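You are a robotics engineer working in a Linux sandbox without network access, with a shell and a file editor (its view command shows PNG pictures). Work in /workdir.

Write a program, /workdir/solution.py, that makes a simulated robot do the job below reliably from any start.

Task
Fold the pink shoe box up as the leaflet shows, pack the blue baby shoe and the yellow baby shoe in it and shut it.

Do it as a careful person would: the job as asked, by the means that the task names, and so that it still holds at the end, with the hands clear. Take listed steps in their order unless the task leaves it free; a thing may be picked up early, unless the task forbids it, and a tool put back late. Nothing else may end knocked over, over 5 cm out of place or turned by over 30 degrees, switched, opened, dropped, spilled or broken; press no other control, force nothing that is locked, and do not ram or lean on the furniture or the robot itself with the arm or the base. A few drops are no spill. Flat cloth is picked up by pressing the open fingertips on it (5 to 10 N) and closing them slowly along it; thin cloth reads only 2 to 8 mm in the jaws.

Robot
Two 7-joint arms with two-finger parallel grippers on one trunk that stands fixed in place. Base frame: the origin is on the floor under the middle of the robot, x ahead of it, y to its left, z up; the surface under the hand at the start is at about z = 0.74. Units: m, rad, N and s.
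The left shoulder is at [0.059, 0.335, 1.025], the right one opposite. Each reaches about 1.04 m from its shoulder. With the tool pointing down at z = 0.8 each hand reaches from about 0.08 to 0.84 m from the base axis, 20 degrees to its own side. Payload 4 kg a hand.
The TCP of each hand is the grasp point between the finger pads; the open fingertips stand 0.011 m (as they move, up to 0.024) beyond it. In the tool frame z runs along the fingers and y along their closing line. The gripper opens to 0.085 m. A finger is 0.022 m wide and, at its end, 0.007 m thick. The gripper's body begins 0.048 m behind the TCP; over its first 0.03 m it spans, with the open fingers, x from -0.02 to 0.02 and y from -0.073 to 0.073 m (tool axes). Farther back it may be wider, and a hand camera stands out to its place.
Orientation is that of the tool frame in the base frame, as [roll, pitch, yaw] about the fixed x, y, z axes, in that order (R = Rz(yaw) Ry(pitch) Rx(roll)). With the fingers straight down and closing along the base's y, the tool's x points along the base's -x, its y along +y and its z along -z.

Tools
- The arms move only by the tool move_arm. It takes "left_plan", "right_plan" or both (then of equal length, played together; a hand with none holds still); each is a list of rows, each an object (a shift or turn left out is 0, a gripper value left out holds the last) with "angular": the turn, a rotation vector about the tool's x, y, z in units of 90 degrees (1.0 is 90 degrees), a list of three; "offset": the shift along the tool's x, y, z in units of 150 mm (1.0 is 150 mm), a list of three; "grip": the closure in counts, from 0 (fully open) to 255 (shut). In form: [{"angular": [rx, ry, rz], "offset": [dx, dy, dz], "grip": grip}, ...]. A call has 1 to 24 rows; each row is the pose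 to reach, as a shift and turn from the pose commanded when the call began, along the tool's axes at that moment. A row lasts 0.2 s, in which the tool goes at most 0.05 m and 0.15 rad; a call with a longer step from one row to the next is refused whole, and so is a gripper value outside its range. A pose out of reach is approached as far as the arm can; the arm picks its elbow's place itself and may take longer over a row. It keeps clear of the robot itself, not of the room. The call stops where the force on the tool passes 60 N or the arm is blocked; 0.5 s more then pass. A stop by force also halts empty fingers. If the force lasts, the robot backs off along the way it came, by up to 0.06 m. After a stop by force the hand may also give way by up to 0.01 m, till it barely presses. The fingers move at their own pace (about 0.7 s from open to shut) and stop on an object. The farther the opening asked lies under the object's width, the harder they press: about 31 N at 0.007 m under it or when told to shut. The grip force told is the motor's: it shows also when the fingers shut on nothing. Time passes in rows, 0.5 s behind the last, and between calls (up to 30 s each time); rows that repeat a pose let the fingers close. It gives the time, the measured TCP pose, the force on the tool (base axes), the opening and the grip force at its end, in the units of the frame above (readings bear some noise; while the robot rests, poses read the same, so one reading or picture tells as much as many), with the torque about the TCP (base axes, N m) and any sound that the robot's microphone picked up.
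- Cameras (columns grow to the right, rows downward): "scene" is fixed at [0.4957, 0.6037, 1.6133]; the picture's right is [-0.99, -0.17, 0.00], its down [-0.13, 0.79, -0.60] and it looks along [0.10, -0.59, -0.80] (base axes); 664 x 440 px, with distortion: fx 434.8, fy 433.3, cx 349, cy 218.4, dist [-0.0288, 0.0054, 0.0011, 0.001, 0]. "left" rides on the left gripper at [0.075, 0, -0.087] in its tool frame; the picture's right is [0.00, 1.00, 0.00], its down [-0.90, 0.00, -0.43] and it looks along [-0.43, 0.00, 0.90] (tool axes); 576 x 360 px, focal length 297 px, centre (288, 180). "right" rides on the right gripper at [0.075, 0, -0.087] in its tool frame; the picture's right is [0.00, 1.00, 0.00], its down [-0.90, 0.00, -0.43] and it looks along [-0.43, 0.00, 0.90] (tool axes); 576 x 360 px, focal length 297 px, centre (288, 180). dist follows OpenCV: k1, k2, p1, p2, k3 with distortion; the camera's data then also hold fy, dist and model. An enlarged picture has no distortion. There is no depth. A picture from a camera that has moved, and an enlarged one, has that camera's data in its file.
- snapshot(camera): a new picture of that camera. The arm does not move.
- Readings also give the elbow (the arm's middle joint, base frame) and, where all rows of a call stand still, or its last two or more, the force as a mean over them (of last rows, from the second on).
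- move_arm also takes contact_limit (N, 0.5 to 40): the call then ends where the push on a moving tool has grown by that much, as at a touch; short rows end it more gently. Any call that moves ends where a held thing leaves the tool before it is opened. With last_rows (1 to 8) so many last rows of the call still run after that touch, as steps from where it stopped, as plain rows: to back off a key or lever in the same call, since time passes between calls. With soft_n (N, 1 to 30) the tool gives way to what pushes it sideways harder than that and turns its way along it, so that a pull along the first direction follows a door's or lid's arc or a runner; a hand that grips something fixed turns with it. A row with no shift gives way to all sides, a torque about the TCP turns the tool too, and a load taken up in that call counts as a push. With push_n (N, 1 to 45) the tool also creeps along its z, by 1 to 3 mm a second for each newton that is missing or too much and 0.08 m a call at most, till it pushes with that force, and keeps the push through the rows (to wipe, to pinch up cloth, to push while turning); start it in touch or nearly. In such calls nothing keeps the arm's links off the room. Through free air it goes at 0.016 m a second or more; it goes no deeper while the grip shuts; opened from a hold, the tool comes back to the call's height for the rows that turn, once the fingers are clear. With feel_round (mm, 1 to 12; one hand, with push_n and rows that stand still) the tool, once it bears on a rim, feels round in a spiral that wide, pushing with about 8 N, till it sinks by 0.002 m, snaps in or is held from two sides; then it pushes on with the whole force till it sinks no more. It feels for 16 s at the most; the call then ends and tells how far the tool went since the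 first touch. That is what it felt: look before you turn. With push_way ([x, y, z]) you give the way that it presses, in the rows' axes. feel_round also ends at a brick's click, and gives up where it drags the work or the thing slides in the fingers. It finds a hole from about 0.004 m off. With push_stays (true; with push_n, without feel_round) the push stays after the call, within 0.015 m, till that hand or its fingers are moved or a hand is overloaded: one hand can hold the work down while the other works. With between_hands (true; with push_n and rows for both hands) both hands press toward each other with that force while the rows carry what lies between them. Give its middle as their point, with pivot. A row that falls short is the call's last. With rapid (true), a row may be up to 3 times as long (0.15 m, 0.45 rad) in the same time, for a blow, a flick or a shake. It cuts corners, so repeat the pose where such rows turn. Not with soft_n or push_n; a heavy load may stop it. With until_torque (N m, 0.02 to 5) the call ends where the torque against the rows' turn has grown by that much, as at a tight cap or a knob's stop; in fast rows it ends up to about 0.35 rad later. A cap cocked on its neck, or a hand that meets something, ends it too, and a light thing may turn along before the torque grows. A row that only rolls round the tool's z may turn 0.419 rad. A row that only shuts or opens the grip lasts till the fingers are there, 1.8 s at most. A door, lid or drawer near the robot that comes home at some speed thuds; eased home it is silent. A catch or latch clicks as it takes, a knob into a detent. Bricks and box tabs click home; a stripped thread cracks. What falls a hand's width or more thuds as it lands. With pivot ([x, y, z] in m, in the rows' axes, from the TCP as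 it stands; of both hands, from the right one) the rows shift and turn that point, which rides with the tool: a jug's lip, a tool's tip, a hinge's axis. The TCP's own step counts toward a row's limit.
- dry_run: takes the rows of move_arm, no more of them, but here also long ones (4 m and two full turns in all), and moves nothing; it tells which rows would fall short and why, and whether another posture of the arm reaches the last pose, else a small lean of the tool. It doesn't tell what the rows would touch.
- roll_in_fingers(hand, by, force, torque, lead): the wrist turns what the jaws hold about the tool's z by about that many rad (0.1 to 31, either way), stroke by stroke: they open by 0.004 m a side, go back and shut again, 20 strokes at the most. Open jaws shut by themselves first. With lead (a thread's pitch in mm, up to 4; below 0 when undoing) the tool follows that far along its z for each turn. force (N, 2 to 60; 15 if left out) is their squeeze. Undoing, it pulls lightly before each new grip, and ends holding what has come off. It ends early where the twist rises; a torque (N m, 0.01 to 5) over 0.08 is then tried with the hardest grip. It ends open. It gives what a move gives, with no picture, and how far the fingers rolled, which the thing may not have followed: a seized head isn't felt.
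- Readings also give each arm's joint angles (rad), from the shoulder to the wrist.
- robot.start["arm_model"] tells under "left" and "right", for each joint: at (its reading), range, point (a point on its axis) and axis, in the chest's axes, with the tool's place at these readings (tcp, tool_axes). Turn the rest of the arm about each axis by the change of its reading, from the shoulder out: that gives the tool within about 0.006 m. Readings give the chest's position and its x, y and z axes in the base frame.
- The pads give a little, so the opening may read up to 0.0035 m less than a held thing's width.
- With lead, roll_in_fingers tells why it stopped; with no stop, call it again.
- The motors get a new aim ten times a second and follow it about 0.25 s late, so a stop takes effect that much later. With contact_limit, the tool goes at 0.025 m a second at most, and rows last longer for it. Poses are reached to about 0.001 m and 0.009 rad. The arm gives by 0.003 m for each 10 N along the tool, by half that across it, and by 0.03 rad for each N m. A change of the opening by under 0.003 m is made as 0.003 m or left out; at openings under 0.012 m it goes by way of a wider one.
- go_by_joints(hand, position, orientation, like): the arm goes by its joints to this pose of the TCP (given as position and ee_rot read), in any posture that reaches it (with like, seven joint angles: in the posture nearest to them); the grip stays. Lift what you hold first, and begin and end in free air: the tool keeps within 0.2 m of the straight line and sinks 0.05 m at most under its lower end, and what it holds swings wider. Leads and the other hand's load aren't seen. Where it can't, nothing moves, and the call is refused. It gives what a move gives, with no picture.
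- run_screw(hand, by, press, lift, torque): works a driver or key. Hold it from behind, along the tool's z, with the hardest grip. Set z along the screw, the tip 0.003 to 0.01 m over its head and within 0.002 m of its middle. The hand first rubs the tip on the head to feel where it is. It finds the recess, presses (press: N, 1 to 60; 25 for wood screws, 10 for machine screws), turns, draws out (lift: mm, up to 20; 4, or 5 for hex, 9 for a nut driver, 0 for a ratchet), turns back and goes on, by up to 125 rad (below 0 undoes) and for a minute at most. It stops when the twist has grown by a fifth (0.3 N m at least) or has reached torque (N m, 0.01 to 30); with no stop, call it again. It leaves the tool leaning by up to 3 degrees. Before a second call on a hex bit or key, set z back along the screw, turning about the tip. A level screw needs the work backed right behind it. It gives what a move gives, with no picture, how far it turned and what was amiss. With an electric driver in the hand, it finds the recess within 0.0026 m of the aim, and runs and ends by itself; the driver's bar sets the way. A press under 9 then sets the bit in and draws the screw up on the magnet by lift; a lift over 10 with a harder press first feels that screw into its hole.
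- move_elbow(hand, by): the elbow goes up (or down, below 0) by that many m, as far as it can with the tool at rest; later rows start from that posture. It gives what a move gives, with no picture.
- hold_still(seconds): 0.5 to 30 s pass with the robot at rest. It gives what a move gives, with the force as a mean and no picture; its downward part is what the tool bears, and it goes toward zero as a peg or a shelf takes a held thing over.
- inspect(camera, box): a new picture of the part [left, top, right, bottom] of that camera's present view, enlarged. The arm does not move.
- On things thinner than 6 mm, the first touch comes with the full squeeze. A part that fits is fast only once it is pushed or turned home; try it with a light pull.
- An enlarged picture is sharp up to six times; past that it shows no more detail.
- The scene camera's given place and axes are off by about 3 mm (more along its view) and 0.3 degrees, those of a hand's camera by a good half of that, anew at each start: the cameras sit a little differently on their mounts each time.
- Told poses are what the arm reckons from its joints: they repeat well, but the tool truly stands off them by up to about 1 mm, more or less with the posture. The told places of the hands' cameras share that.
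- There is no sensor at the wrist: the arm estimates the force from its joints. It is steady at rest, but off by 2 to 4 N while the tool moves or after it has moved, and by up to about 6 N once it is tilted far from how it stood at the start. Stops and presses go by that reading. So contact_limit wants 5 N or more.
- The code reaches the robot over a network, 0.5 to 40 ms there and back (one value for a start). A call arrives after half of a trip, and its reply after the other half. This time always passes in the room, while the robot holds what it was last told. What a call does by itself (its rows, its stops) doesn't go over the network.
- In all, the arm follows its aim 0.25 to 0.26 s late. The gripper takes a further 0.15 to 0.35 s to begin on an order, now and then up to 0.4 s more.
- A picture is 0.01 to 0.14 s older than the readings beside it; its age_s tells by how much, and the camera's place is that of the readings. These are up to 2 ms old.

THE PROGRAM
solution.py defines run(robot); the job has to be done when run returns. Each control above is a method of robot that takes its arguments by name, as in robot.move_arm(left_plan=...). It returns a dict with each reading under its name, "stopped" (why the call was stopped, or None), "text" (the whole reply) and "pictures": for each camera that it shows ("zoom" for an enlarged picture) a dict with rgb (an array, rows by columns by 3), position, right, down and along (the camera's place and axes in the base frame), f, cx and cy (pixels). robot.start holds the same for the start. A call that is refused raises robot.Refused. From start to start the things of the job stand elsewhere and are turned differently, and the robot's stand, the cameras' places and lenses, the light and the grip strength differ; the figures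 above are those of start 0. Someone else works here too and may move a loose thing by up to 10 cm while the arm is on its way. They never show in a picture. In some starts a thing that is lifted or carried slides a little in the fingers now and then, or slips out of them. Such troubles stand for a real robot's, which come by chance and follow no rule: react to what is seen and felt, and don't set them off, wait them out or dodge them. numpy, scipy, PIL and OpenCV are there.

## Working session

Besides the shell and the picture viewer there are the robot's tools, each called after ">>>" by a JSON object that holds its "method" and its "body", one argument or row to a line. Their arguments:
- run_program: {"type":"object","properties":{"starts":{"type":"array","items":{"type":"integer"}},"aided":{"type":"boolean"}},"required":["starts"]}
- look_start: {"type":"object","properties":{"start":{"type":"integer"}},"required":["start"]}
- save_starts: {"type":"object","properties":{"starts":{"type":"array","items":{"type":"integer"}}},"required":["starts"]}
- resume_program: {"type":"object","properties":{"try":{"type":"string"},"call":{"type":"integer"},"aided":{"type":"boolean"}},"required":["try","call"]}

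Start 0 reads:
time: 0.0
left_position: [0.5146, 0.1749, 0.9768]
left_ee_rot: [3.141, 0.0, -3.141]
left_force: [0.0, 0.0, 0.0]
left_wrist_torque: [0.0, 0.0, 0.0]
left_grip_width: 0.0851
left_grasp_force: 0.1
left_joint angles: [-0.113, 0.569, -0.728, 1.463, 0.386, 1.257, 2.485]
left_elbow: [0.2808, 0.362, 1.3819]
right_position: [0.491, -0.2333, 1.0415]
right_ee_rot: [-3.142, 0.001, -3.142]
right_force: [0.0, 0.0, 0.0]
right_wrist_torque: [0.0, 0.0, 0.0]
right_grip_width: 0.0851
right_grasp_force: 0.0
right_joint angles: [-0.461, 0.559, -1.143, 1.45, 0.508, 1.452, 2.459]
right_elbow: [0.251, -0.435, 1.3849]
chest position: [-0.0, -0.0, 1.0246]
chest axes: [[1.0, 0.0004, 0.0], [-0.0004, 1.0, 0.0], [0.0, 0.0, 1.0]]
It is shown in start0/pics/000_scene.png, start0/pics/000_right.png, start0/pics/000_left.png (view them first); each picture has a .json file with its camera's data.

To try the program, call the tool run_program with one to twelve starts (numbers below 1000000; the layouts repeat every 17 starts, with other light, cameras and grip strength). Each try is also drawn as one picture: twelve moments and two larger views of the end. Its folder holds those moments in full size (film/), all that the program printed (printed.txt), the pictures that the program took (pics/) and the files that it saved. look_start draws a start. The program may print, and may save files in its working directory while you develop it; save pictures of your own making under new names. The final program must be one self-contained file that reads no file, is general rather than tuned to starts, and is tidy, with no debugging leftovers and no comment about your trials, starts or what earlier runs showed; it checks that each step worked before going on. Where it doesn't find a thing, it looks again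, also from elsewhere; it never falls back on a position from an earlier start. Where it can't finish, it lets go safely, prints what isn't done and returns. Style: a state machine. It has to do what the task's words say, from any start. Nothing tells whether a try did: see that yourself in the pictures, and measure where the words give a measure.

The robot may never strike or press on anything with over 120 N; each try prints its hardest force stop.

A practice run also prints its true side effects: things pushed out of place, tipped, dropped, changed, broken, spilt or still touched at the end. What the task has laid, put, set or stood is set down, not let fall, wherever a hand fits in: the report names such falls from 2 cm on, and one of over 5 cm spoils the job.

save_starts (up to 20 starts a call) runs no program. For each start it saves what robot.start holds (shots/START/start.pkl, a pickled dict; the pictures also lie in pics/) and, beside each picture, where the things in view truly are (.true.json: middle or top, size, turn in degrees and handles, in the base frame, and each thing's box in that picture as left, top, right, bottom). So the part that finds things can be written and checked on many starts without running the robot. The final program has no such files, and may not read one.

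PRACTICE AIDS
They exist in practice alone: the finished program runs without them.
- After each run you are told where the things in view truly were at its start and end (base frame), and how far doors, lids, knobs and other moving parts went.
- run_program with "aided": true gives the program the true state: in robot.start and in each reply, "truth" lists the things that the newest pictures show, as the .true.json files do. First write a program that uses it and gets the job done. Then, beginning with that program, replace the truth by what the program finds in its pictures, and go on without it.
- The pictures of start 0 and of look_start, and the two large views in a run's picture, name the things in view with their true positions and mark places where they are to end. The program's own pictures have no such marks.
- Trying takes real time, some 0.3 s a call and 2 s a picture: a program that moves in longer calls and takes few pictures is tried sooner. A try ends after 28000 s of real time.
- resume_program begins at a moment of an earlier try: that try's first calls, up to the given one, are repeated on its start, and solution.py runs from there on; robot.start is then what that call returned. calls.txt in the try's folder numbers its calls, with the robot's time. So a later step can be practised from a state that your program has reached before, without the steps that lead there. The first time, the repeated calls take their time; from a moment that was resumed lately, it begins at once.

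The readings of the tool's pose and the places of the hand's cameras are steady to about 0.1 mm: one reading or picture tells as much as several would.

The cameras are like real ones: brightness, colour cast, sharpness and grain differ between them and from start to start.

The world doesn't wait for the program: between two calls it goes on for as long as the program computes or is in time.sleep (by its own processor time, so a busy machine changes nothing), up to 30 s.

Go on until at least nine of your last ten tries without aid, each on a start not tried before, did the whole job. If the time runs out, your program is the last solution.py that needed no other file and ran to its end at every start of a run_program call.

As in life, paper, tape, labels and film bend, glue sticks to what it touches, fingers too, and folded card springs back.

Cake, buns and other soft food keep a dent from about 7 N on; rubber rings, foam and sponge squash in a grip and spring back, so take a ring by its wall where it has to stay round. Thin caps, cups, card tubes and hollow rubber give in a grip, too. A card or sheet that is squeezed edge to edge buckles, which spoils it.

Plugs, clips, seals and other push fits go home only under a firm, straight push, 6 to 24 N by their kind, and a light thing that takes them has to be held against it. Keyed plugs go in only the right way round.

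```bash
cd /workdir; ls -laR . | head -50; cat start0/pics/*.json; nproc; free -g; python3 --version
```

```text
.:
total 16
drwxr-xr-x  4 agent agent 4096 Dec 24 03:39 .
drwxr-xr-x 22 root  root  4096 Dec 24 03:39 ..
drwxr-xr-x  2 agent agent 4096 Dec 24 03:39 pics
drwxr-xr-x  3 agent agent 4096 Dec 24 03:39 start0

./pics:
total 8
drwxr-xr-x 2 agent agent 4096 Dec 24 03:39 .
drwxr-xr-x 4 agent agent 4096 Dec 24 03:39 ..

./start0:
total 12
drwxr-xr-x 3 agent agent 4096 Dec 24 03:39 .
drwxr-xr-x 4 agent agent 4096 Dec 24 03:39 ..
drwxr-xr-x 2 agent agent 4096 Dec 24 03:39 pics

./start0/pics:
total 952
drwxr-xr-x 2 agent agent   4096 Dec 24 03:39 .
drwxr-xr-x 3 agent agent   4096 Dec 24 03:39 ..
-rw-r--r-- 1 agent agent    195 Jan  1  1970 000_left.json
-rw-r--r-- 1 agent agent 266797 Jan  1  1970 000_left.png
-rw-r--r-- 1 agent agent    194 Jan  1  1970 000_right.json
-rw-r--r-- 1 agent agent 279954 Jan  1  1970 000_right.png
-rw-r--r-- 1 agent agent    276 Jan  1  1970 000_scene.json
-rw-r--r-- 1 agent agent 399632 Jan  1  1970 000_scene.png
{"position": [0.4403, 0.175, 1.0642], "right": [-0.0024, 1.0, -0.0007], "down": [0.9029, 0.0025, 0.4299], "along": [0.4299, 0.0004, -0.9029], "f": 296.9, "cx": 288.0, "cy": 180.0, "age_s": 0.047}{"position": [0.4141, -0.2329, 1.1297], "right": [-0.0017, 1.0, -0.0], "down": [0.9019, 0.0015, 0.4318], "along": [0.4318, 0.0007, -0.9019], "f": 296.9, "cx": 288.0, "cy": 180.0, "age_s": 0.039}{"position": [0.4957, 0.6037, 1.6133], "right": [-0.9863, -0.1652, 0.0], "down": [-0.1326, 0.7918, -0.5963], "along": [0.0985, -0.5881, -0.8028], "f": 434.8, "cx": 349.0, "cy": 218.4, "fy": 433.3, "dist": [-0.0288, 0.0054, 0.0011, 0.001, 0], "model": "radial", "age_s": 0.034}2
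               total        used        free      shared  buff/cache   available
Mem:               3           0           3           0           0           3
Swap:              0           0           0
Python 3.13.15
```

View /workdir/start0/pics/000_scene.png

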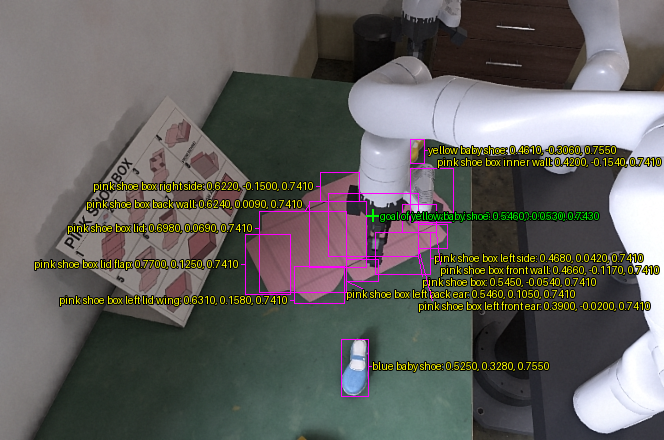

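View /workdir/start0/pics/000_right.png

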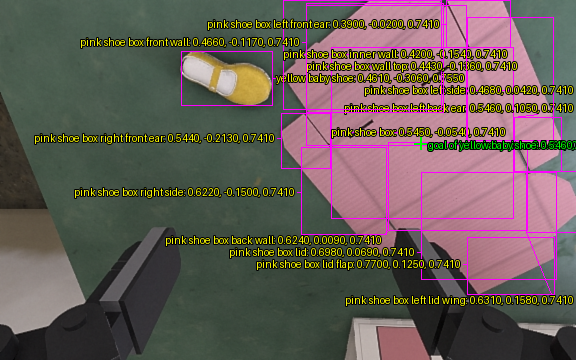

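View /workdir/start0/pics/000_left.png

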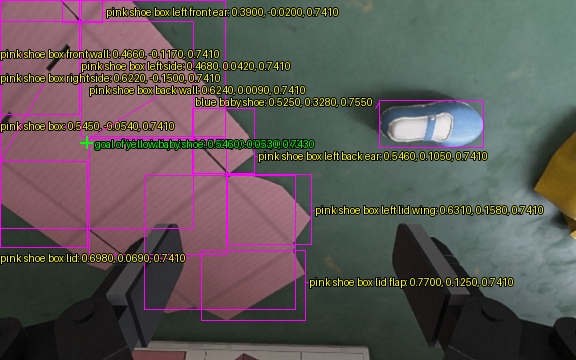

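>>> {"method": "save_starts", "body": {
  "starts": [0,1,2,3,4,5,6,7,8,9,10,11,12,13,14,15,16]
}}

```text
shots/0: start.pkl, pics/000_scene.true.json, pics/000_right.true.json, pics/000_left.true.json
shots/1: start.pkl, pics/000_scene.true.json, pics/000_right.true.json, pics/000_left.true.json
shots/2: start.pkl, pics/000_scene.true.json, pics/000_right.true.json, pics/000_left.true.json
shots/3: start.pkl, pics/000_scene.true.json, pics/000_right.true.json, pics/000_left.true.json
shots/4: start.pkl, pics/000_scene.true.json, pics/000_right.true.json, pics/000_left.true.json
shots/5: start.pkl, pics/000_scene.true.json, pics/000_right.true.json, pics/000_left.true.json
shots/6: start.pkl, pics/000_scene.true.json, pics/000_right.true.json, pics/000_left.true.json
shots/7: start.pkl, pics/000_scene.true.json, pics/000_right.true.json, pics/000_left.true.json
shots/8: start.pkl, pics/000_scene.true.json, pics/000_right.true.json, pics/000_left.true.json
shots/9: start.pkl, pics/000_scene.true.json, pics/000_right.true.json, pics/000_left.true.json
shots/10: start.pkl, pics/000_scene.true.json, pics/000_right.true.json, pics/000_left.true.json
shots/11: start.pkl, pics/000_scene.true.json, pics/000_right.true.json, pics/000_left.true.json
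shots/12: start.pkl, pics/000_scene.true.json, pics/000_right.true.json, pics/000_left.true.json
shots/13: start.pkl, pics/000_scene.true.json, pics/000_right.true.json, pics/000_left.true.json
shots/14: start.pkl, pics/000_scene.true.json, pics/000_right.true.json, pics/000_left.true.json
shots/15: start.pkl, pics/000_scene.true.json, pics/000_right.true.json, pics/000_left.true.json
shots/16: start.pkl, pics/000_scene.true.json, pics/000_right.true.json, pics/000_left.true.json
```

```bash
cd /workdir; ls -R shots/0; cat shots/0/pics/000_scene.true.json; python3 -c "
import pickle
s=pickle.load(open('shots/0/start.pkl','rb'))
for k,v in s.items():
    if k=='pictures':
        for c,p in v.items(): print(c,{kk:(vv if kk!='rgb' else vv.shape) for kk,vv in p.items()})
    else: print(k,':',v)
"
```

```text
shots/0:
pics
start.pkl

shots/0/pics:
000_left.json
000_left.png
000_left.true.json
000_right.json
000_right.png
000_right.true.json
000_scene.json
000_scene.png
000_scene.true.json
{"time_s": 0.0, "things": [{"name": "pink shoe box", "centre": [0.545, -0.054, 0.741], "size": [0.193, 0.148, 0.003], "yaw": -51.0, "tilt": 0, "foot_top_z": [0.74, 0.743], "box": [328, 193, 418, 256]}, {"name": "blue baby shoe", "centre": [0.525, 0.328, 0.755], "size": [0.105, 0.048, 0.031], "yaw": 90.0, "tilt": 0, "foot_top_z": [0.74, 0.771], "box": [341, 339, 368, 396]}, {"name": "pink shoe box inside", "top": [0.546, -0.053, 0.743], "size": [0.166, 0.111], "yaw": -51.0}, {"name": "yellow baby shoe", "centre": [0.461, -0.306, 0.755], "size": [0.105, 0.048, 0.031], "yaw": 69.0, "tilt": 0, "foot_top_z": [0.74, 0.771], "box": [410, 139, 424, 163]}, {"name": "pink shoe box left back ear", "centre": [0.546, 0.105, 0.741], "handles": [[0.571, 0.11, 0.741]], "moves": "turns", "axis": [0.62, -0.78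, 0.0], "pivot": [0.523, 0.087, 0.741], "now": 0.0, "shut_open": [90.0, 0.0], "box": [346, 259, 378, 281]}, {"name": "pink shoe box left lid wing", "centre": [0.631, 0.158, 0.741], "handles": [[0.63, 0.179, 0.741]], "moves": "turns", "axis": [0.78, 0.62, 0.0], "pivot": [0.641, 0.14, 0.741], "now": 0.0, "shut_open": [90.0, 0.0], "box": [294, 266, 344, 303]}, {"name": "pink shoe box left side", "centre": [0.468, 0.042, 0.741], "moves": "turns", "axis": [0.78, 0.62, 0.0], "pivot": [0.485, 0.021, 0.741], "now": 0.0, "shut_open": [90.0, 0.0], "box": [375, 232, 430, 274]}, {"name": "pink shoe box right front ear", "centre": [0.544, -0.213, 0.741], "handles": [[0.523, -0.223, 0.741]], "moves": "turns", "axis": [-0.62, 0.78, 0.0], "pivot": [0.567, -0.195, 0.741], "now": -0.0, "shut_open": [90.0, 0.0]}, {"name": "pink shoe box back wall", "centre": [0.624, 0.009, 0.741], "moves": "turns", "axis": [0.62, -0.78, 0.0], "pivot": [0.603, -0.008, 0.741], "now": -0.0, "shut_open": [90.0, 0.0], "box": [309, 201, 366, 267]}, {"name": "pink shoe box lid", "centre": [0.698, 0.069, 0.741], "moves": "turns", "axis": [0.62, -0.78, 0.0], "pivot": [0.644, 0.025, 0.741], "now": 0.0, "shut_open": [90.0, 0.0], "box": [259, 211, 346, 292]}, {"name": "pink shoe box inner wall", "centre": [0.42, -0.154, 0.741], "handles": [[0.406, -0.165, 0.741]], "moves": "turns", "axis": [-0.62, 0.78, 0.0], "pivot": [0.44, -0.138, 0.741], "now": 0.0, "shut_open": [90.0, 0.0], "box": [410, 168, 453, 222]}, {"name": "pink shoe box wall top", "centre": [0.443, -0.136, 0.741], "moves": "turns", "axis": [-0.62, 0.78, 0.0], "pivot": [0.446, -0.133, 0.741], "now": -0.0, "shut_open": [90.0, 0.0]}, {"name": "pink shoe box front wall", "centre": [0.466, -0.117, 0.741], "moves": "turns", "axis": [-0.62, 0.78, 0.0], "pivot": [0.487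, -0.1, 0.741], "now": -0.0, "shut_open": [90.0, 0.0], "box": [402, 204, 436, 232]}, {"name": "pink shoe box left front ear", "centre": [0.39, -0.02, 0.741], "handles": [[0.379, -0.043, 0.741]], "moves": "turns", "axis": [-0.62, 0.78, 0.0], "pivot": [0.413, -0.001, 0.741], "now": -0.0, "shut_open": [90.0, 0.0], "box": [418, 224, 447, 248]}, {"name": "pink shoe box right side", "centre": [0.622, -0.15, 0.741], "moves": "turns", "axis": [-0.78, -0.62, 0.0], "pivot": [0.605, -0.129, 0.741], "now": 0.0, "shut_open": [90.0, 0.0], "box": [320, 172, 359, 201]}, {"name": "pink shoe box lid flap", "centre": [0.77, 0.125, 0.741], "handles": [[0.781, 0.135, 0.741]], "moves": "turns", "axis": [0.62, -0.78, 0.0], "pivot": [0.752, 0.111, 0.741], "now": 0.0, "shut_open": [90.0, 0.0], "box": [245, 234, 290, 294]}]}stopped : None
text : time: 0.0
left_position: [0.5146, 0.1749, 0.9768]
left_ee_rot: [3.141, 0.0, -3.141]
left_force: [0.0, 0.0, 0.0]
left_wrist_torque: [0.0, 0.0, 0.0]
left_grip_width: 0.0851
left_grasp_force: 0.1
left_joint angles: [-0.113, 0.569, -0.728, 1.463, 0.386, 1.257, 2.485]
left_elbow: [0.2808, 0.362, 1.3819]
right_position: [0.491, -0.2333, 1.0415]
right_ee_rot: [-3.142, 0.001, -3.142]
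right_force: [0.0, 0.0, 0.0]
right_wrist_torque: [0.0, 0.0, 0.0]
right_grip_width: 0.0851
right_grasp_force: 0.0
right_joint angles: [-0.461, 0.559, -1.143, 1.45, 0.508, 1.452, 2.459]
right_elbow: [0.251, -0.435, 1.3849]
chest position: [-0.0, -0.0, 1.0246]
chest axes: [[1.0, 0.0004, 0.0], [-0.0004, 1.0, 0.0], [0.0, 0.0, 1.0]]
time : 0.0
left_position : [0.5146, 0.1749, 0.9768]
left_ee_rot : [3.141, 0.0, -3.141]
left_force : [0.0, 0.0, 0.0]
left_wrist_torque : [0.0, 0.0, 0.0]
left_grip_width : 0.0851
left_grasp_force : 0.1
left_joint angles : [-0.113, 0.569, -0.728, 1.463, 0.386, 1.257, 2.485]
left_elbow : [0.2808, 0.362, 1.3819]
right_position : [0.491, -0.2333, 1.0415]
right_ee_rot : [-3.142, 0.001, -3.142]
right_force : [0.0, 0.0, 0.0]
right_wrist_torque : [0.0, 0.0, 0.0]
right_grip_width : 0.0851
right_grasp_force : 0.0
right_joint angles : [-0.461, 0.559, -1.143, 1.45, 0.508, 1.452, 2.459]
right_elbow : [0.251, -0.435, 1.3849]
chest position : [-0.0, -0.0, 1.0246]
chest axes : [[1.0, 0.0004, 0.0], [-0.0004, 1.0, 0.0], [0.0, 0.0, 1.0]]
scene {'position': array([0.4957, 0.6037, 1.6133]), 'right': array([-0.9863, -0.1652,  0.    ]), 'down': array([-0.1326,  0.7918, -0.5963]), 'along': array([ 0.0985, -0.5881, -0.8028]), 'f': 434.8, 'cx': 349.0, 'cy': 218.4, 'fy': 433.3, 'dist': array([-0.0288,  0.0054,  0.0011,  0.001 ,  0.    ]), 'model': 'radial', 'age_s': 0.034, 'rgb': (440, 664, 3)}
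right {'position': array([ 0.4141, -0.2329,  1.1297]), 'right': array([-0.0017,  1.    , -0.    ]), 'down': array([0.9019, 0.0015, 0.4318]), 'along': array([ 4.318e-01,  7.000e-04, -9.019e-01]), 'f': 296.9, 'cx': 288.0, 'cy': 180.0, 'age_s': 0.039, 'rgb': (360, 576, 3)}
left {'position': array([0.4403, 0.175 , 1.0642]), 'right': array([-2.4e-03,  1.0e+00, -7.0e-04]), 'down': array([0.9029, 0.0025, 0.4299]), 'along': array([ 4.299e-01,  4.000e-04, -9.029e-01]), 'f': 296.9, 'cx': 288.0, 'cy': 180.0, 'age_s': 0.047, 'rgb': (360, 576, 3)}
arm_model : {'left': {'at': [-0.11345, 0.56915, -0.7278, 1.46293, 0.38659, 1.25646, 2.48552], 'range': [[-3.05433, 3.05433], [-2.19911, 2.19911], [-3.05433, 3.05433], [0.03491, 2.53073], [-3.05433, 3.05433], [-2.04204, 2.04204], [-3.05433, 3.05433]], 'point': [[0.06, 0.33, -0.1284], [0.0594, 0.3353, 0.0], [0.1713, 0.3545, 0.1772], [0.281, 0.3622, 0.3567], [0.4351, 0.2363, 0.2945], [0.5148, 0.1747, 0.2617], [0.5147, 0.1746, 0.0943]], 'axis': [[0.0, 0.0, -1.0], [-0.1133, 0.9936, 0.0], [0.5355, 0.0611, 0.8423], [0.4722, 0.8053, -0.3585], [0.7538, -0.5797, -0.3094], [0.6097, 0.7927, 0.0], [-0.0002, 0.0001, -1.0]], 'slides': [False, False, False, False, False, False, False], 'tcp': [0.5146, 0.1746, -0.0478], 'tool_axes': [[-1.0, -0.0004, 0.0002], [-0.0004, 1.0, 0.0001], [-0.0002, 0.0001, -1.0]]}, 'right': {'at': [-0.46129, 0.55885, -1.14354, 1.45054, 0.50789, 1.45246, 2.45987], 'range': [[-3.05433, 3.05433], [-2.19911, 2.19911], [-3.05433, 3.05433], [0.03491, 2.53073], [-3.05433, 3.05433], [-2.04204, 2.04204], [-3.05433, 3.05433]], 'point': [[0.06, -0.33, -0.1284], [0.0576, -0.3348, 0.0], [0.1547, -0.3902, 0.1784], [0.2513, -0.4352, 0.3598], [0.4089, -0.3003, 0.3386], [0.4905, -0.2339, 0.3263], [0.4906, -0.2337, 0.1588]], 'axis': [[0.0, 0.0, 1.0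], [0.445, 0.8955, 0.0], [-0.4748, 0.236, -0.8479], [-0.5066, 0.7145, 0.4825], [-0.7714, -0.6256, 0.1165], [-0.6299, 0.7767, -0.0006], [-0.0016, -0.0006, 1.0]], 'slides': [False, False, False, False, False, False, False], 'tcp': [0.4909, -0.2336, 0.0168], 'tool_axes': [[-1.0, 0.0003, -0.0016], [0.0003, 1.0, 0.0006], [0.0016, 0.0006, -1.0]]}}
```

```bash
cd /workdir; mkdir -p my; python3 -c "
from PIL import Image
ims=[Image.open(f'shots/{i}/pics/000_scene.png') for i in range(17)]
for part,(a,b) in enumerate([(0,6),(6,12),(12,17)]):
    W=Image.new('RGB',(664*3,440*2))
    for k,im in enumerate(ims[a:b]): W.paste(im,((k%3)*664,(k//3)*440))
    W.save(f'my/scenes{part}.png')
"
```

```text
(no output)
```

View /workdir/my/scenes0.png

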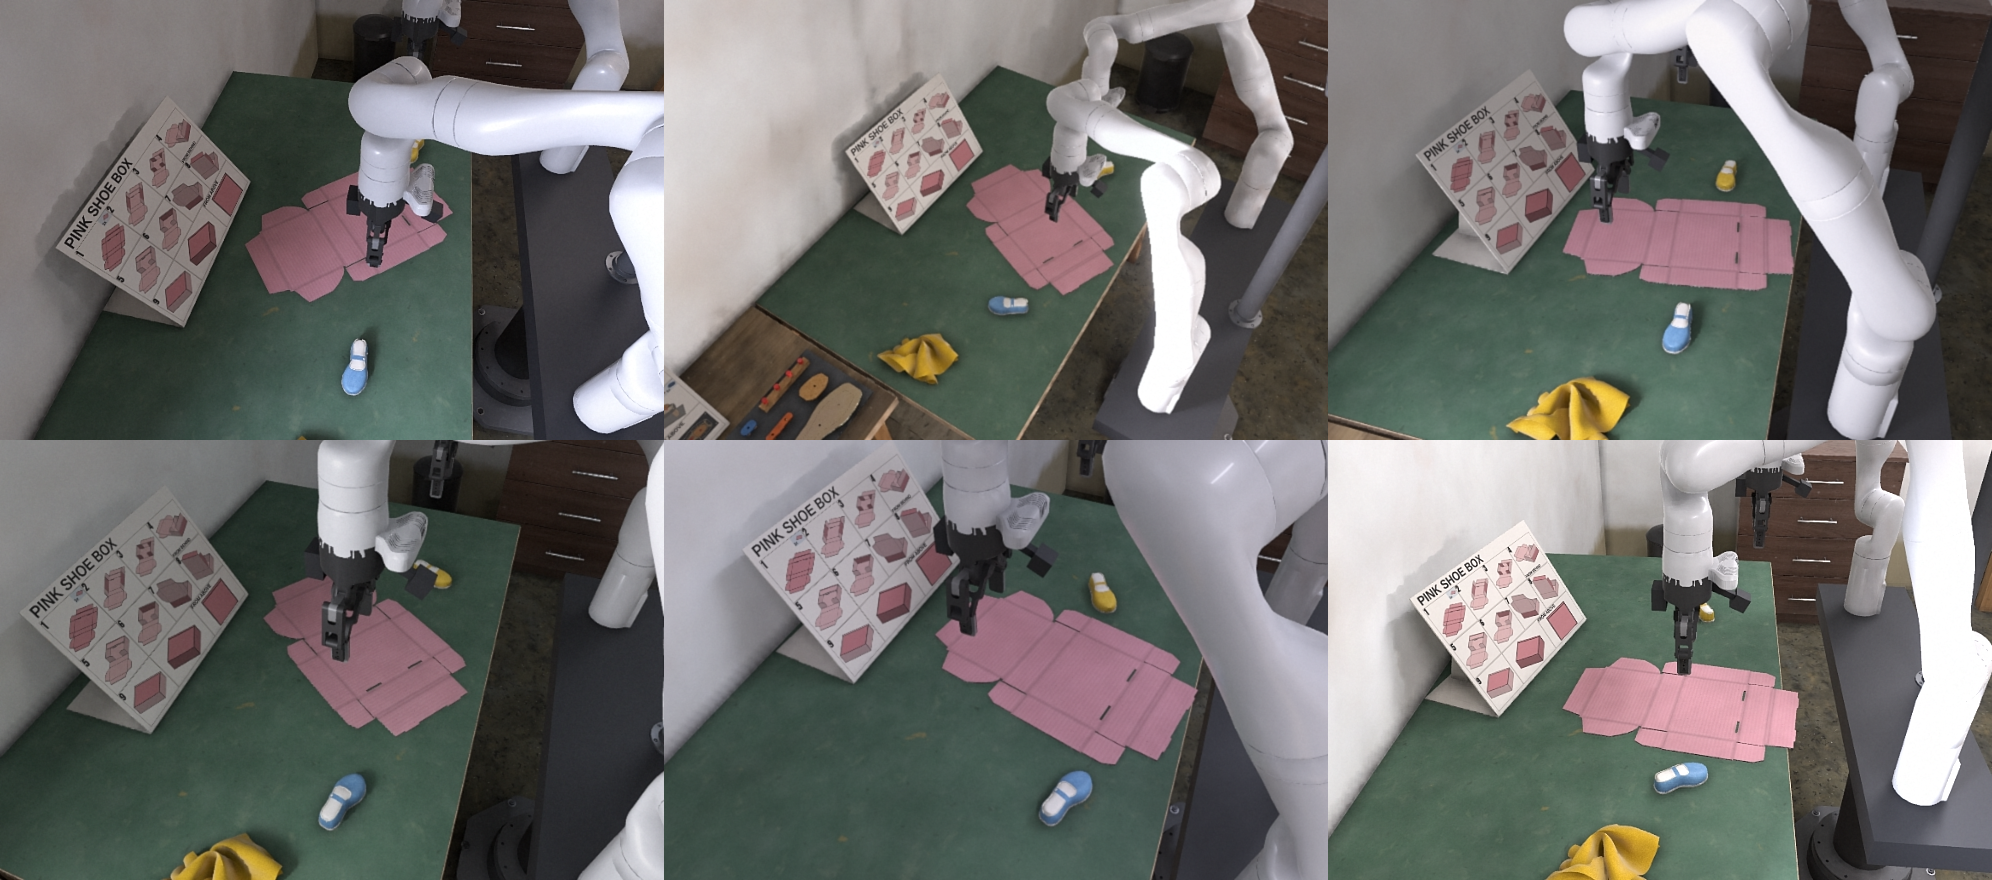

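View /workdir/my/scenes1.png

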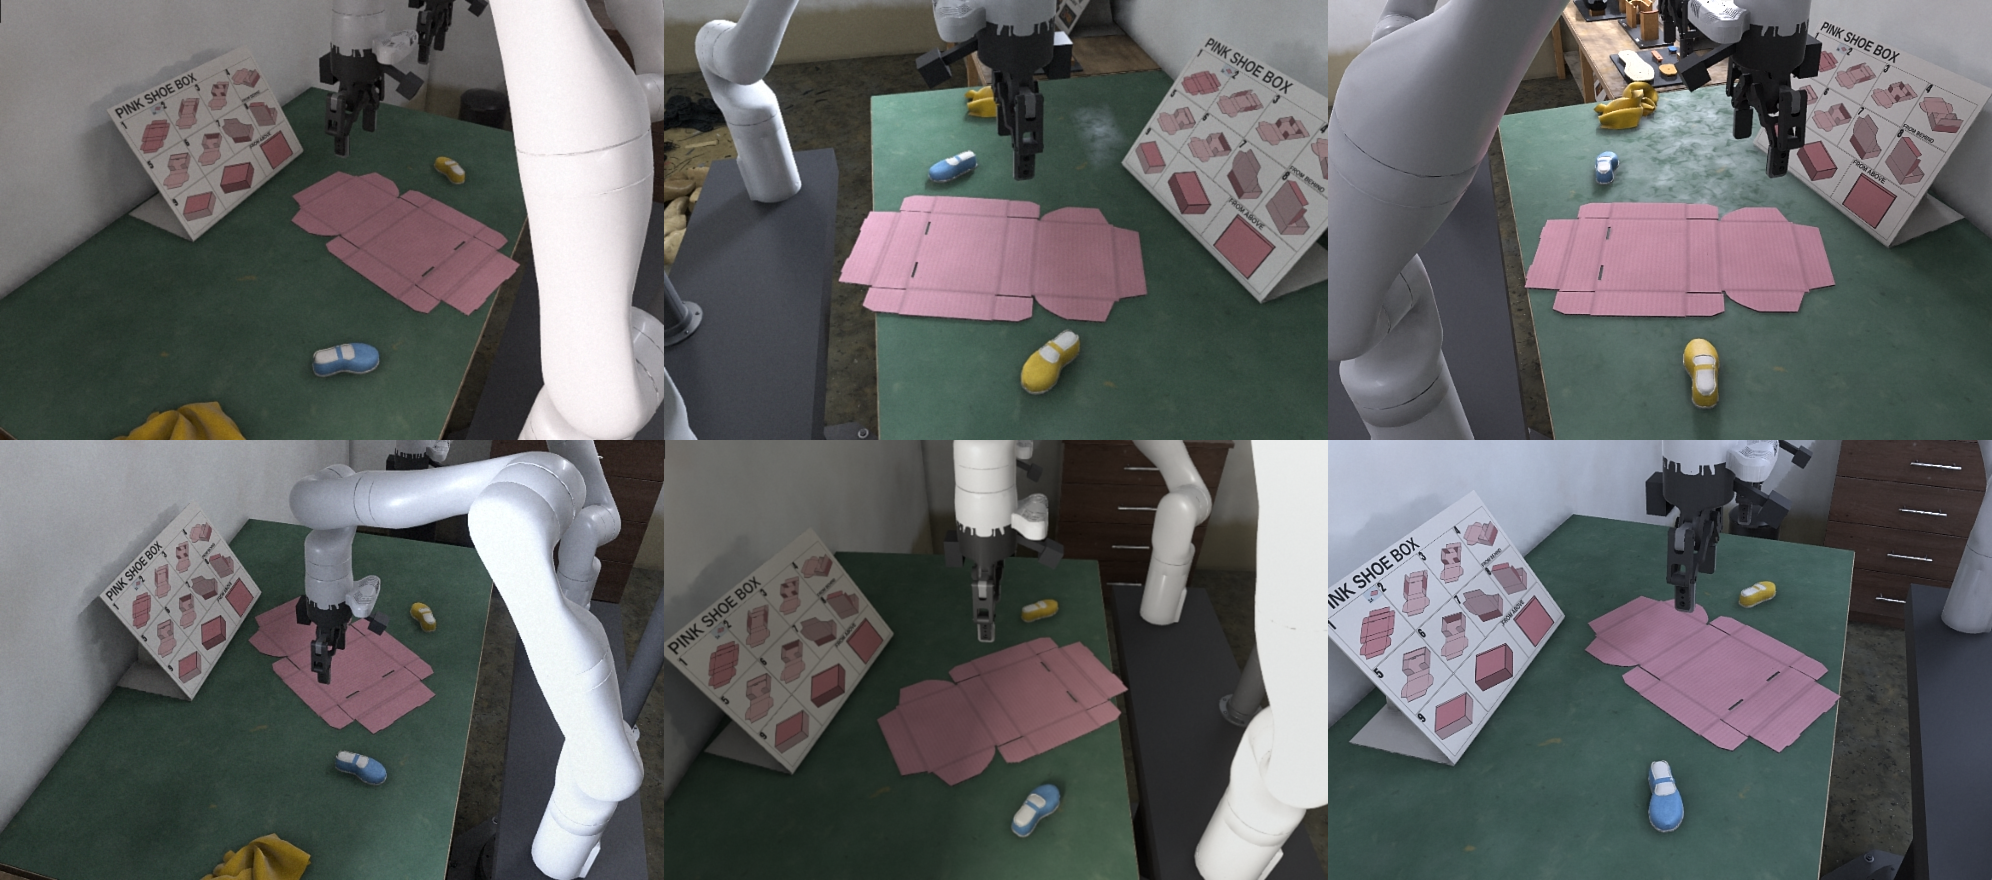

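View /workdir/my/scenes2.png

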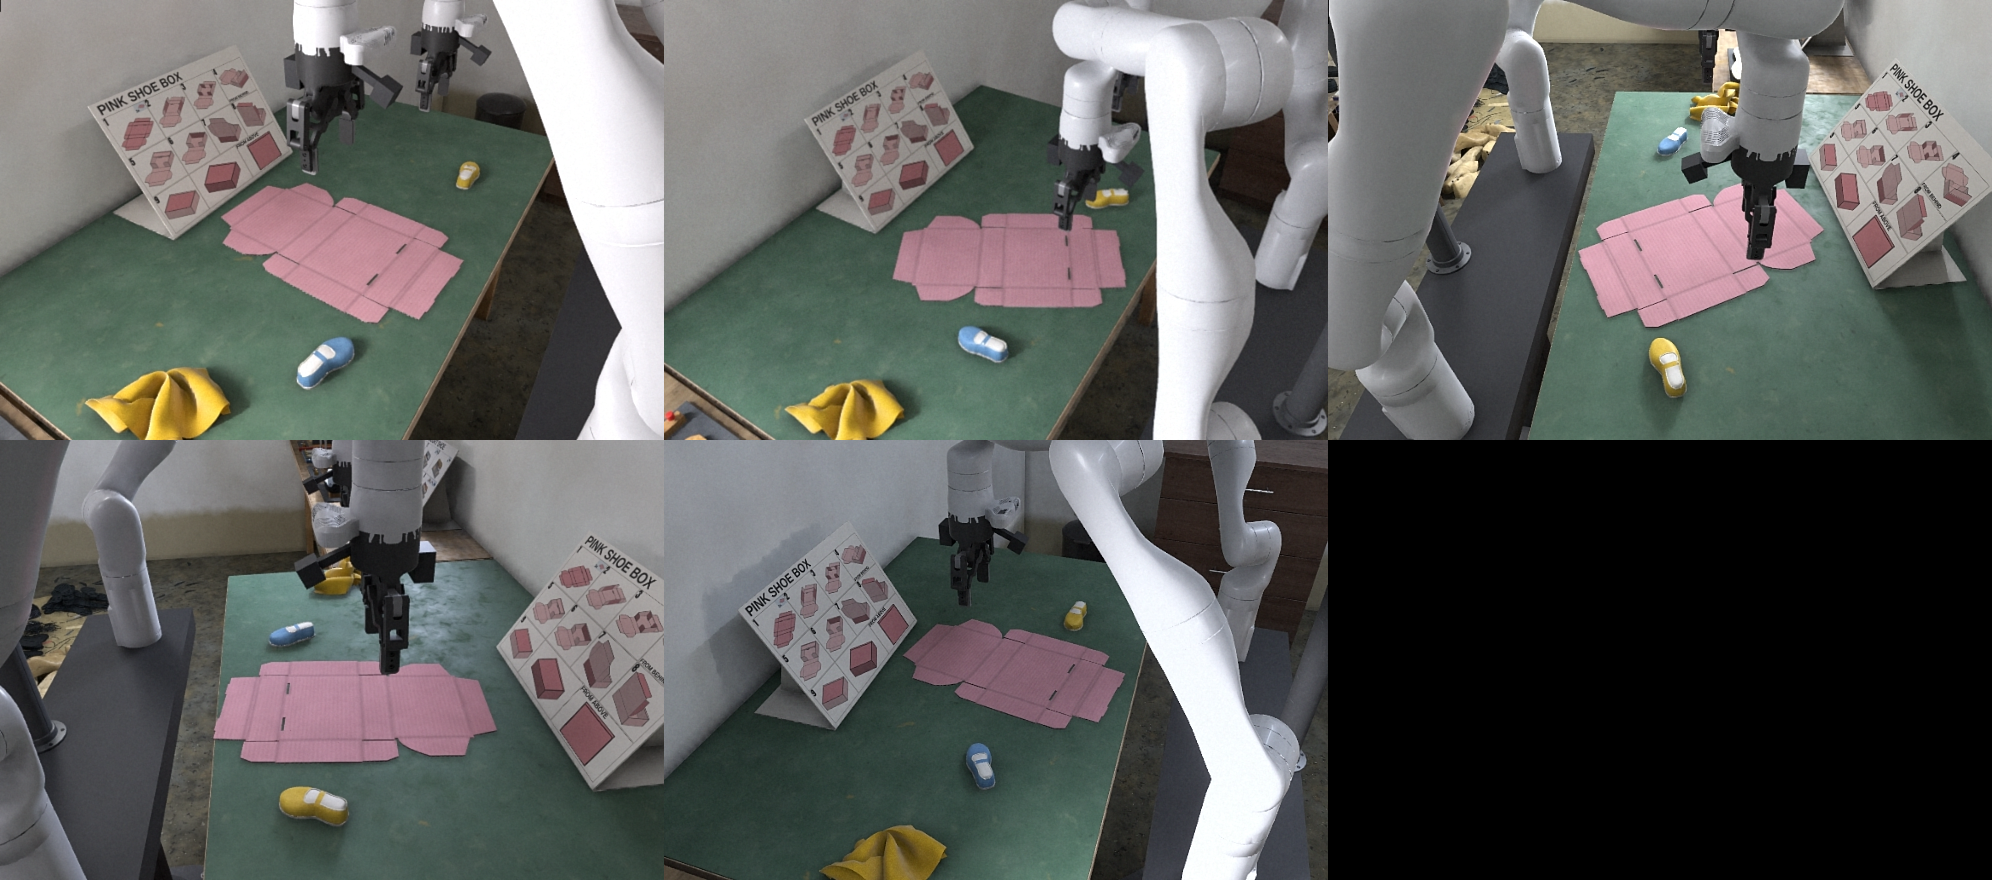

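```bash
cd /workdir; cat > my/summ.py <<'E'
import json,pickle,numpy as np
for i in range(17):
    T={}
    for c in ['scene','left','right']:
        for t in json.load(open(f'shots/{i}/pics/000_{c}.true.json'))['things']: T[t['name']]=t
    s=pickle.load(open(f'shots/{i}/start.pkl','rb'))
    b=T['pink shoe box']
    ax=T['pink shoe box back wall']['axis']
    print(i,b['centre'],b['size'],b['yaw'],'in',T['pink shoe box inside']['size'],'ax',ax,[ (n[:6],T[n]['centre'],T[n]['yaw'],T[n]['size']) for n in T if 'baby' in n],[n for n in T if 'baby' not in n and 'pink' not in n], len(T))
    print('    ',s['left_position'],s['right_position'],s['chest position'],s['pictures']['scene']['position'])
E
python3 my/summ.py
```

```text
0 [0.545, -0.054, 0.741] [0.193, 0.148, 0.003] -51.0 in [0.166, 0.111] ax [0.62, -0.78, 0.0] [('blue b', [0.525, 0.328, 0.755], 90.0, [0.105, 0.048, 0.031]), ('yellow', [0.461, -0.306, 0.755], 69.0, [0.105, 0.048, 0.031])] [] 16
     [0.5146, 0.1749, 0.9768] [0.491, -0.2333, 1.0415] [-0.0, -0.0, 1.0246] [0.4957 0.6037 1.6133]
1 [0.518, 0.039, 0.741] [0.193, 0.148, 0.003] -114.0 in [0.166, 0.111] ax [-0.41, -0.91, 0.0] [('blue b', [0.496, 0.306, 0.755], 29.0, [0.105, 0.048, 0.031]), ('yellow', [0.509, -0.271, 0.755], 53.0, [0.105, 0.048, 0.031])] [] 16
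     [0.4277, 0.1698, 1.0667] [0.5189, -0.1618, 0.9895] [0.0, -0.0002, 1.0247] [0.0542 1.0213 2.1191]
2 [0.393, -0.05, 0.741] [0.193, 0.148, 0.003] -82.0 in [0.166, 0.111] ax [0.15, -0.99, 0.0] [('blue b', [0.386, 0.227, 0.755], 92.0, [0.105, 0.048, 0.031]), ('yellow', [0.396, -0.303, 0.755], 90.0, [0.105, 0.048, 0.031])] ['duster'] 16
     [0.514, 0.1768, 0.9849] [0.488, -0.2399, 1.0571] [-0.0003, -0.0002, 1.0248] [0.1955 0.9618 1.5942]
3 [0.53, -0.022, 0.741] [0.193, 0.148, 0.003] -125.0 in [0.166, 0.111] ax [-0.58, -0.82, 0.0] [('blue b', [0.479, 0.315, 0.755], -103.0, [0.105, 0.048, 0.031]), ('yellow', [0.479, -0.325, 0.755], 159.0, [0.105, 0.048, 0.031])] [] 16
     [0.4897, 0.2357, 1.0651] [0.4775, -0.2597, 1.0329] [-0.0001, -0.0, 1.0249] [0.3361 0.6774 1.5129]
4 [0.392, 0.0, 0.741] [0.193, 0.148, 0.003] -102.0 in [0.166, 0.111] ax [-0.21, -0.98, 0.0] [('blue b', [0.35, 0.251, 0.755], -110.0, [0.105, 0.048, 0.031]), ('yellow', [0.431, -0.234, 0.755], 122.0, [0.105, 0.048, 0.031])] [] 16
     [0.5153, 0.1718, 1.0317] [0.4867, -0.2427, 1.0478] [0.0001, -0.0, 1.0247] [0.2779 0.6407 1.5199]
5 [0.457, 0.133, 0.741] [0.193, 0.148, 0.003] -97.0 in [0.166, 0.111] ax [-0.13, -0.99, 0.0] [('blue b', [0.501, 0.353, 0.755], -149.0, [0.105, 0.048, 0.031]), ('yellow', [0.499, -0.262, 0.755], -58.0, [0.105, 0.048, 0.031])] ['duster'] 16
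     [0.4945, 0.337, 1.0276] [0.374, -0.0414, 1.0738] [0.0, -0.0001, 1.0249] [0.4373 1.135  1.5789]
6 [0.378, -0.061, 0.741] [0.193, 0.148, 0.003] -107.0 in [0.166, 0.111] ax [-0.29, -0.96, 0.0] [('blue b', [0.371, 0.266, 0.755], -139.0, [0.105, 0.048, 0.031]), ('yellow', [0.407, -0.352, 0.755], -42.0, [0.105, 0.048, 0.031])] [] 16
     [0.4527, 0.0801, 1.0387] [0.4647, -0.2813, 1.0599] [0.0, -0.0001, 1.0249] [0.1527 0.6733 1.4025]
7 [0.392, 0.076, 0.741] [0.193, 0.148, 0.003] -107.0 in [0.166, 0.111] ax [-0.29, -0.96, 0.0] [('blue b', [0.411, 0.32, 0.755], -156.0, [0.105, 0.048, 0.031]), ('yellow', [0.484, -0.183, 0.755], -146.0, [0.105, 0.048, 0.031])] [] 16
     [0.4739, 0.2665, 1.0299] [0.4446, -0.1176, 1.0644] [0.0, 0.0001, 1.0245] [ 0.3353 -0.6231  1.3842]
8 [0.397, -0.03, 0.741] [0.193, 0.148, 0.003] -109.0 in [0.166, 0.111] ax [-0.33, -0.94, 0.0] [('blue b', [0.396, 0.256, 0.755], 73.0, [0.105, 0.048, 0.031]), ('yellow', [0.401, -0.305, 0.755], 74.0, [0.105, 0.048, 0.031])] ['leaflet'] 16
     [0.5203, 0.1569, 1.0289] [0.4784, -0.2581, 1.0538] [0.0001, -0.0001, 1.0247] [ 0.2109 -0.7697  1.3706]
9 [0.533, -0.041, 0.741] [0.193, 0.148, 0.003] -126.0 in [0.166, 0.111] ax [-0.59, -0.81, 0.0] [('blue b', [0.44, 0.238, 0.755], 173.0, [0.105, 0.048, 0.031]), ('yellow', [0.404, -0.268, 0.755], -59.0, [0.105, 0.048, 0.031])] ['duster'] 16
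     [0.4994, 0.2141, 1.0025] [0.4644, -0.2829, 1.038] [0.0, 0.0, 1.0249] [0.2667 0.9373 1.6968]
10 [0.374, -0.026, 0.741] [0.193, 0.148, 0.003] -58.0 in [0.166, 0.111] ax [0.53, -0.85, 0.0] [('blue b', [0.356, 0.257, 0.755], -124.0, [0.105, 0.048, 0.031]), ('yellow', [0.362, -0.313, 0.755], -143.0, [0.105, 0.048, 0.031])] [] 16
     [0.4358, 0.1475, 1.0676] [0.4671, -0.2771, 1.015] [0.0002, -0.0, 1.0249] [0.3712 0.7137 1.4773]
11 [0.499, -0.011, 0.741] [0.193, 0.148, 0.003] -117.0 in [0.166, 0.111] ax [-0.46, -0.89, 0.0] [('blue b', [0.519, 0.291, 0.755], 117.0, [0.105, 0.048, 0.031]), ('yellow', [0.493, -0.294, 0.755], -120.0, [0.105, 0.048, 0.031])] [] 16
     [0.5003, 0.2119, 1.0565] [0.511, -0.1864, 0.9899] [-0.0001, 0.0, 1.0249] [0.3594 0.7453 1.3716]
12 [0.545, 0.053, 0.741] [0.193, 0.148, 0.003] -94.0 in [0.166, 0.111] ax [-0.07, -1.0, 0.0] [('blue b', [0.452, 0.314, 0.755], -102.0, [0.105, 0.048, 0.031]), ('yellow', [0.454, -0.322, 0.755], -84.0, [0.105, 0.048, 0.031])] [] 16
     [0.4981, 0.2178, 1.062] [0.5102, -0.1872, 0.9866] [0.0002, -0.0, 1.0248] [0.1701 0.707  1.3864]
13 [0.525, -0.114, 0.741] [0.193, 0.148, 0.003] -60.0 in [0.166, 0.111] ax [0.5, -0.87, 0.0] [('blue b', [0.492, 0.157, 0.755], -1.0, [0.105, 0.048, 0.031]), ('yellow', [0.475, -0.378, 0.755], 35.0, [0.105, 0.048, 0.031])] [] 16
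     [0.3748, 0.0322, 1.04] [0.4752, -0.409, 1.0163] [0.0, 0.0, 1.0249] [0.071  0.742  1.6509]
14 [0.41, 0.033, 0.741] [0.193, 0.148, 0.003] -63.0 in [0.166, 0.111] ax [0.46, -0.89, 0.0] [('blue b', [0.384, 0.413, 0.755], -122.0, [0.105, 0.048, 0.031]), ('yellow', [0.402, -0.229, 0.755], 110.0, [0.105, 0.048, 0.031])] [] 16
     [0.4597, 0.2901, 1.0202] [0.5165, -0.1683, 1.0155] [-0.0001, -0.0001, 1.0248] [ 0.4298 -0.644   1.4768]
15 [0.441, 0.015, 0.741] [0.193, 0.148, 0.003] -98.0 in [0.166, 0.111] ax [-0.14, -0.99, 0.0] [('blue b', [0.403, 0.27, 0.755], -162.0, [0.105, 0.048, 0.031]), ('yellow', [0.401, -0.229, 0.755], 150.0, [0.105, 0.048, 0.031])] ['duster'] 16
     [0.5392, 0.2822, 0.9803] [0.4903, -0.2335, 1.0235] [0.0002, -0.0001, 1.0249] [ 0.3697 -0.7527  1.3498]
16 [0.472, -0.105, 0.741] [0.193, 0.148, 0.003] -99.0 in [0.166, 0.111] ax [-0.15, -0.99, 0.0] [('blue b', [0.488, 0.204, 0.755], -56.0, [0.105, 0.048, 0.031]), ('yellow', [0.434, -0.357, 0.755], 86.0, [0.105, 0.048, 0.031])] [] 16
     [0.5382, 0.0747, 1.0516] [0.4306, -0.3324, 1.0667] [-0.0, 0.0001, 1.0247] [0.1904 0.9292 1.577 ]
```

```bash
cd /workdir; cat shots/8/pics/*.true.json | python3 -c "
import sys,json,re
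s=sys.stdin.read()
for m in re.finditer(r'\{\"name\": \"(leaflet|duster)[^}]*\}',s): print(m.group(0))
"; grep -o '{"name": "duster[^}]*}' shots/*/pics/*.true.json | head
cat > solution.py <<'E'
import numpy as np
from PIL import Image
def run(robot):
    print([m for m in dir(robot)])
    def z(name,cam,box):
        r=robot.inspect(camera=cam,box=box)
        p=r['pictures']['zoom']
        print(r['text'],{k:(v if k!='rgb' else v.shape) for k,v in p.items()})
        Image.fromarray(p['rgb']).save(name+'.png')
    z('a','scene',[90,40,320,250])
    z('b','scene',[100,60,220,170])
    z('c','scene',[180,40,300,150])
    z('d','scene',[130,130,250,240])
    z('e','scene',[200,100,320,210])
    z('f','scene',[280,160,530,330])
    # tilt right hand camera up toward the leaflet
    rows=[{"angular":[0,-0.09*(i+1),0],"offset":[0,0,0]} for i in range(5)]
    r=robot.move_arm(left_plan=rows)
    print(r['text']); print(r.keys()); print(r['pictures'].keys())
E
```

```text
{"name": "leaflet", "centre": [0.861, 0.071, 0.873], "size": [0.42, 0.193, 0.265], "yaw": -81.0, "tilt": 0, "foot_top_z": [0.74, 1.005], "box": [93, 245, 382, 360]}
{"name": "leaflet", "centre": [0.861, 0.071, 0.873], "size": [0.42, 0.193, 0.265], "yaw": -81.0, "tilt": 0, "foot_top_z": [0.74, 1.005], "box": [348, 256, 576, 360]}
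{"name": "leaflet", "centre": [0.861, 0.071, 0.873], "size": [0.42, 0.193, 0.265], "yaw": -81.0, "tilt": 0, "foot_top_z": [0.74, 1.005], "box": [425, 17, 667, 248]}
shots/15/pics/000_left.true.json:{"name": "duster", "centre": [0.564, 0.555, 0.759], "corners": [[0.477, 0.587, 0.751], [0.475, 0.501, 0.76], [0.612, 0.526, 0.758], [0.644, 0.606, 0.766]], "top_z": 0.799, "own_corners": [[0.633, 0.6, 0.741], [0.612, 0.526, 0.758], [0.474, 0.504, 0.741], [0.477, 0.587, 0.751]], "lies_open": 0.24, "box": [461, 51, 576, 210]}
shots/15/pics/000_right.true.json:{"name": "duster", "centre": [0.564, 0.555, 0.759], "corners": [[0.477, 0.587, 0.751], [0.475, 0.501, 0.76], [0.612, 0.526, 0.758], [0.644, 0.606, 0.766]], "top_z": 0.799, "own_corners": [[0.633, 0.6, 0.741], [0.612, 0.526, 0.758], [0.474, 0.504, 0.741], [0.477, 0.587, 0.751]], "lies_open": 0.24}
shots/15/pics/000_scene.true.json:{"name": "duster", "centre": [0.564, 0.555, 0.759], "corners": [[0.477, 0.587, 0.751], [0.475, 0.501, 0.76], [0.612, 0.526, 0.758], [0.644, 0.606, 0.766]], "top_z": 0.799, "own_corners": [[0.633, 0.6, 0.741], [0.612, 0.526, 0.758], [0.474, 0.504, 0.741], [0.477, 0.587, 0.751]], "lies_open": 0.24, "box": [313, 116, 361, 154]}
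shots/2/pics/000_left.true.json:{"name": "duster", "centre": [0.514, 0.455, 0.759], "corners": [[0.427, 0.487, 0.751], [0.425, 0.401, 0.76], [0.562, 0.426, 0.758], [0.594, 0.506, 0.766]], "top_z": 0.799, "own_corners": [[0.583, 0.5, 0.741], [0.562, 0.426, 0.758], [0.424, 0.404, 0.741], [0.427, 0.487, 0.751]], "lies_open": 0.24, "box": [467, 19, 576, 186]}
shots/2/pics/000_right.true.json:{"name": "duster", "centre": [0.514, 0.455, 0.759], "corners": [[0.427, 0.487, 0.751], [0.425, 0.401, 0.76], [0.562, 0.426, 0.758], [0.594, 0.506, 0.766]], "top_z": 0.799, "own_corners": [[0.583, 0.5, 0.741], [0.562, 0.426, 0.758], [0.424, 0.404, 0.741], [0.427, 0.487, 0.751]], "lies_open": 0.24}
shots/2/pics/000_scene.true.json:{"name": "duster", "centre": [0.514, 0.455, 0.759], "corners": [[0.427, 0.487, 0.751], [0.425, 0.401, 0.76], [0.562, 0.426, 0.758], [0.594, 0.506, 0.766]], "top_z": 0.799, "own_corners": [[0.583, 0.5, 0.741], [0.562, 0.426, 0.758], [0.424, 0.404, 0.741], [0.427, 0.487, 0.751]], "lies_open": 0.24, "box": [178, 377, 302, 448]}
shots/5/pics/000_left.true.json:{"name": "duster", "centre": [0.614, 0.555, 0.759], "corners": [[0.527, 0.587, 0.751], [0.525, 0.501, 0.76], [0.662, 0.526, 0.758], [0.694, 0.606, 0.766]], "top_z": 0.799, "own_corners": [[0.683, 0.6, 0.741], [0.662, 0.526, 0.758], [0.524, 0.504, 0.741], [0.527, 0.587, 0.751]], "lies_open": 0.24, "box": [384, 128, 499, 247]}
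shots/5/pics/000_right.true.json:{"name": "duster", "centre": [0.614, 0.555, 0.759], "corners": [[0.527, 0.587, 0.751], [0.525, 0.501, 0.76], [0.662, 0.526, 0.758], [0.694, 0.606, 0.766]], "top_z": 0.799, "own_corners": [[0.683, 0.6, 0.741], [0.662, 0.526, 0.758], [0.524, 0.504, 0.741], [0.527, 0.587, 0.751]], "lies_open": 0.24}
shots/5/pics/000_scene.true.json:{"name": "duster", "centre": [0.614, 0.555, 0.759], "corners": [[0.527, 0.587, 0.751], [0.525, 0.501, 0.76], [0.662, 0.526, 0.758], [0.694, 0.606, 0.766]], "top_z": 0.799, "own_corners": [[0.683, 0.6, 0.741], [0.662, 0.526, 0.758], [0.524, 0.504, 0.741], [0.527, 0.587, 0.751]], "lies_open": 0.24, "box": [214, 384, 332, 453]}
shots/9/pics/000_left.true.json:{"name": "duster", "centre": [0.564, 0.505, 0.759], "corners": [[0.477, 0.537, 0.751], [0.475, 0.451, 0.76], [0.612, 0.476, 0.758], [0.644, 0.556, 0.766]], "top_z": 0.799, "own_corners": [[0.633, 0.55, 0.741], [0.612, 0.476, 0.758], [0.474, 0.454, 0.741], [0.477, 0.537, 0.751]], "lies_open": 0.24, "box": [451, 87, 576, 225]}
```

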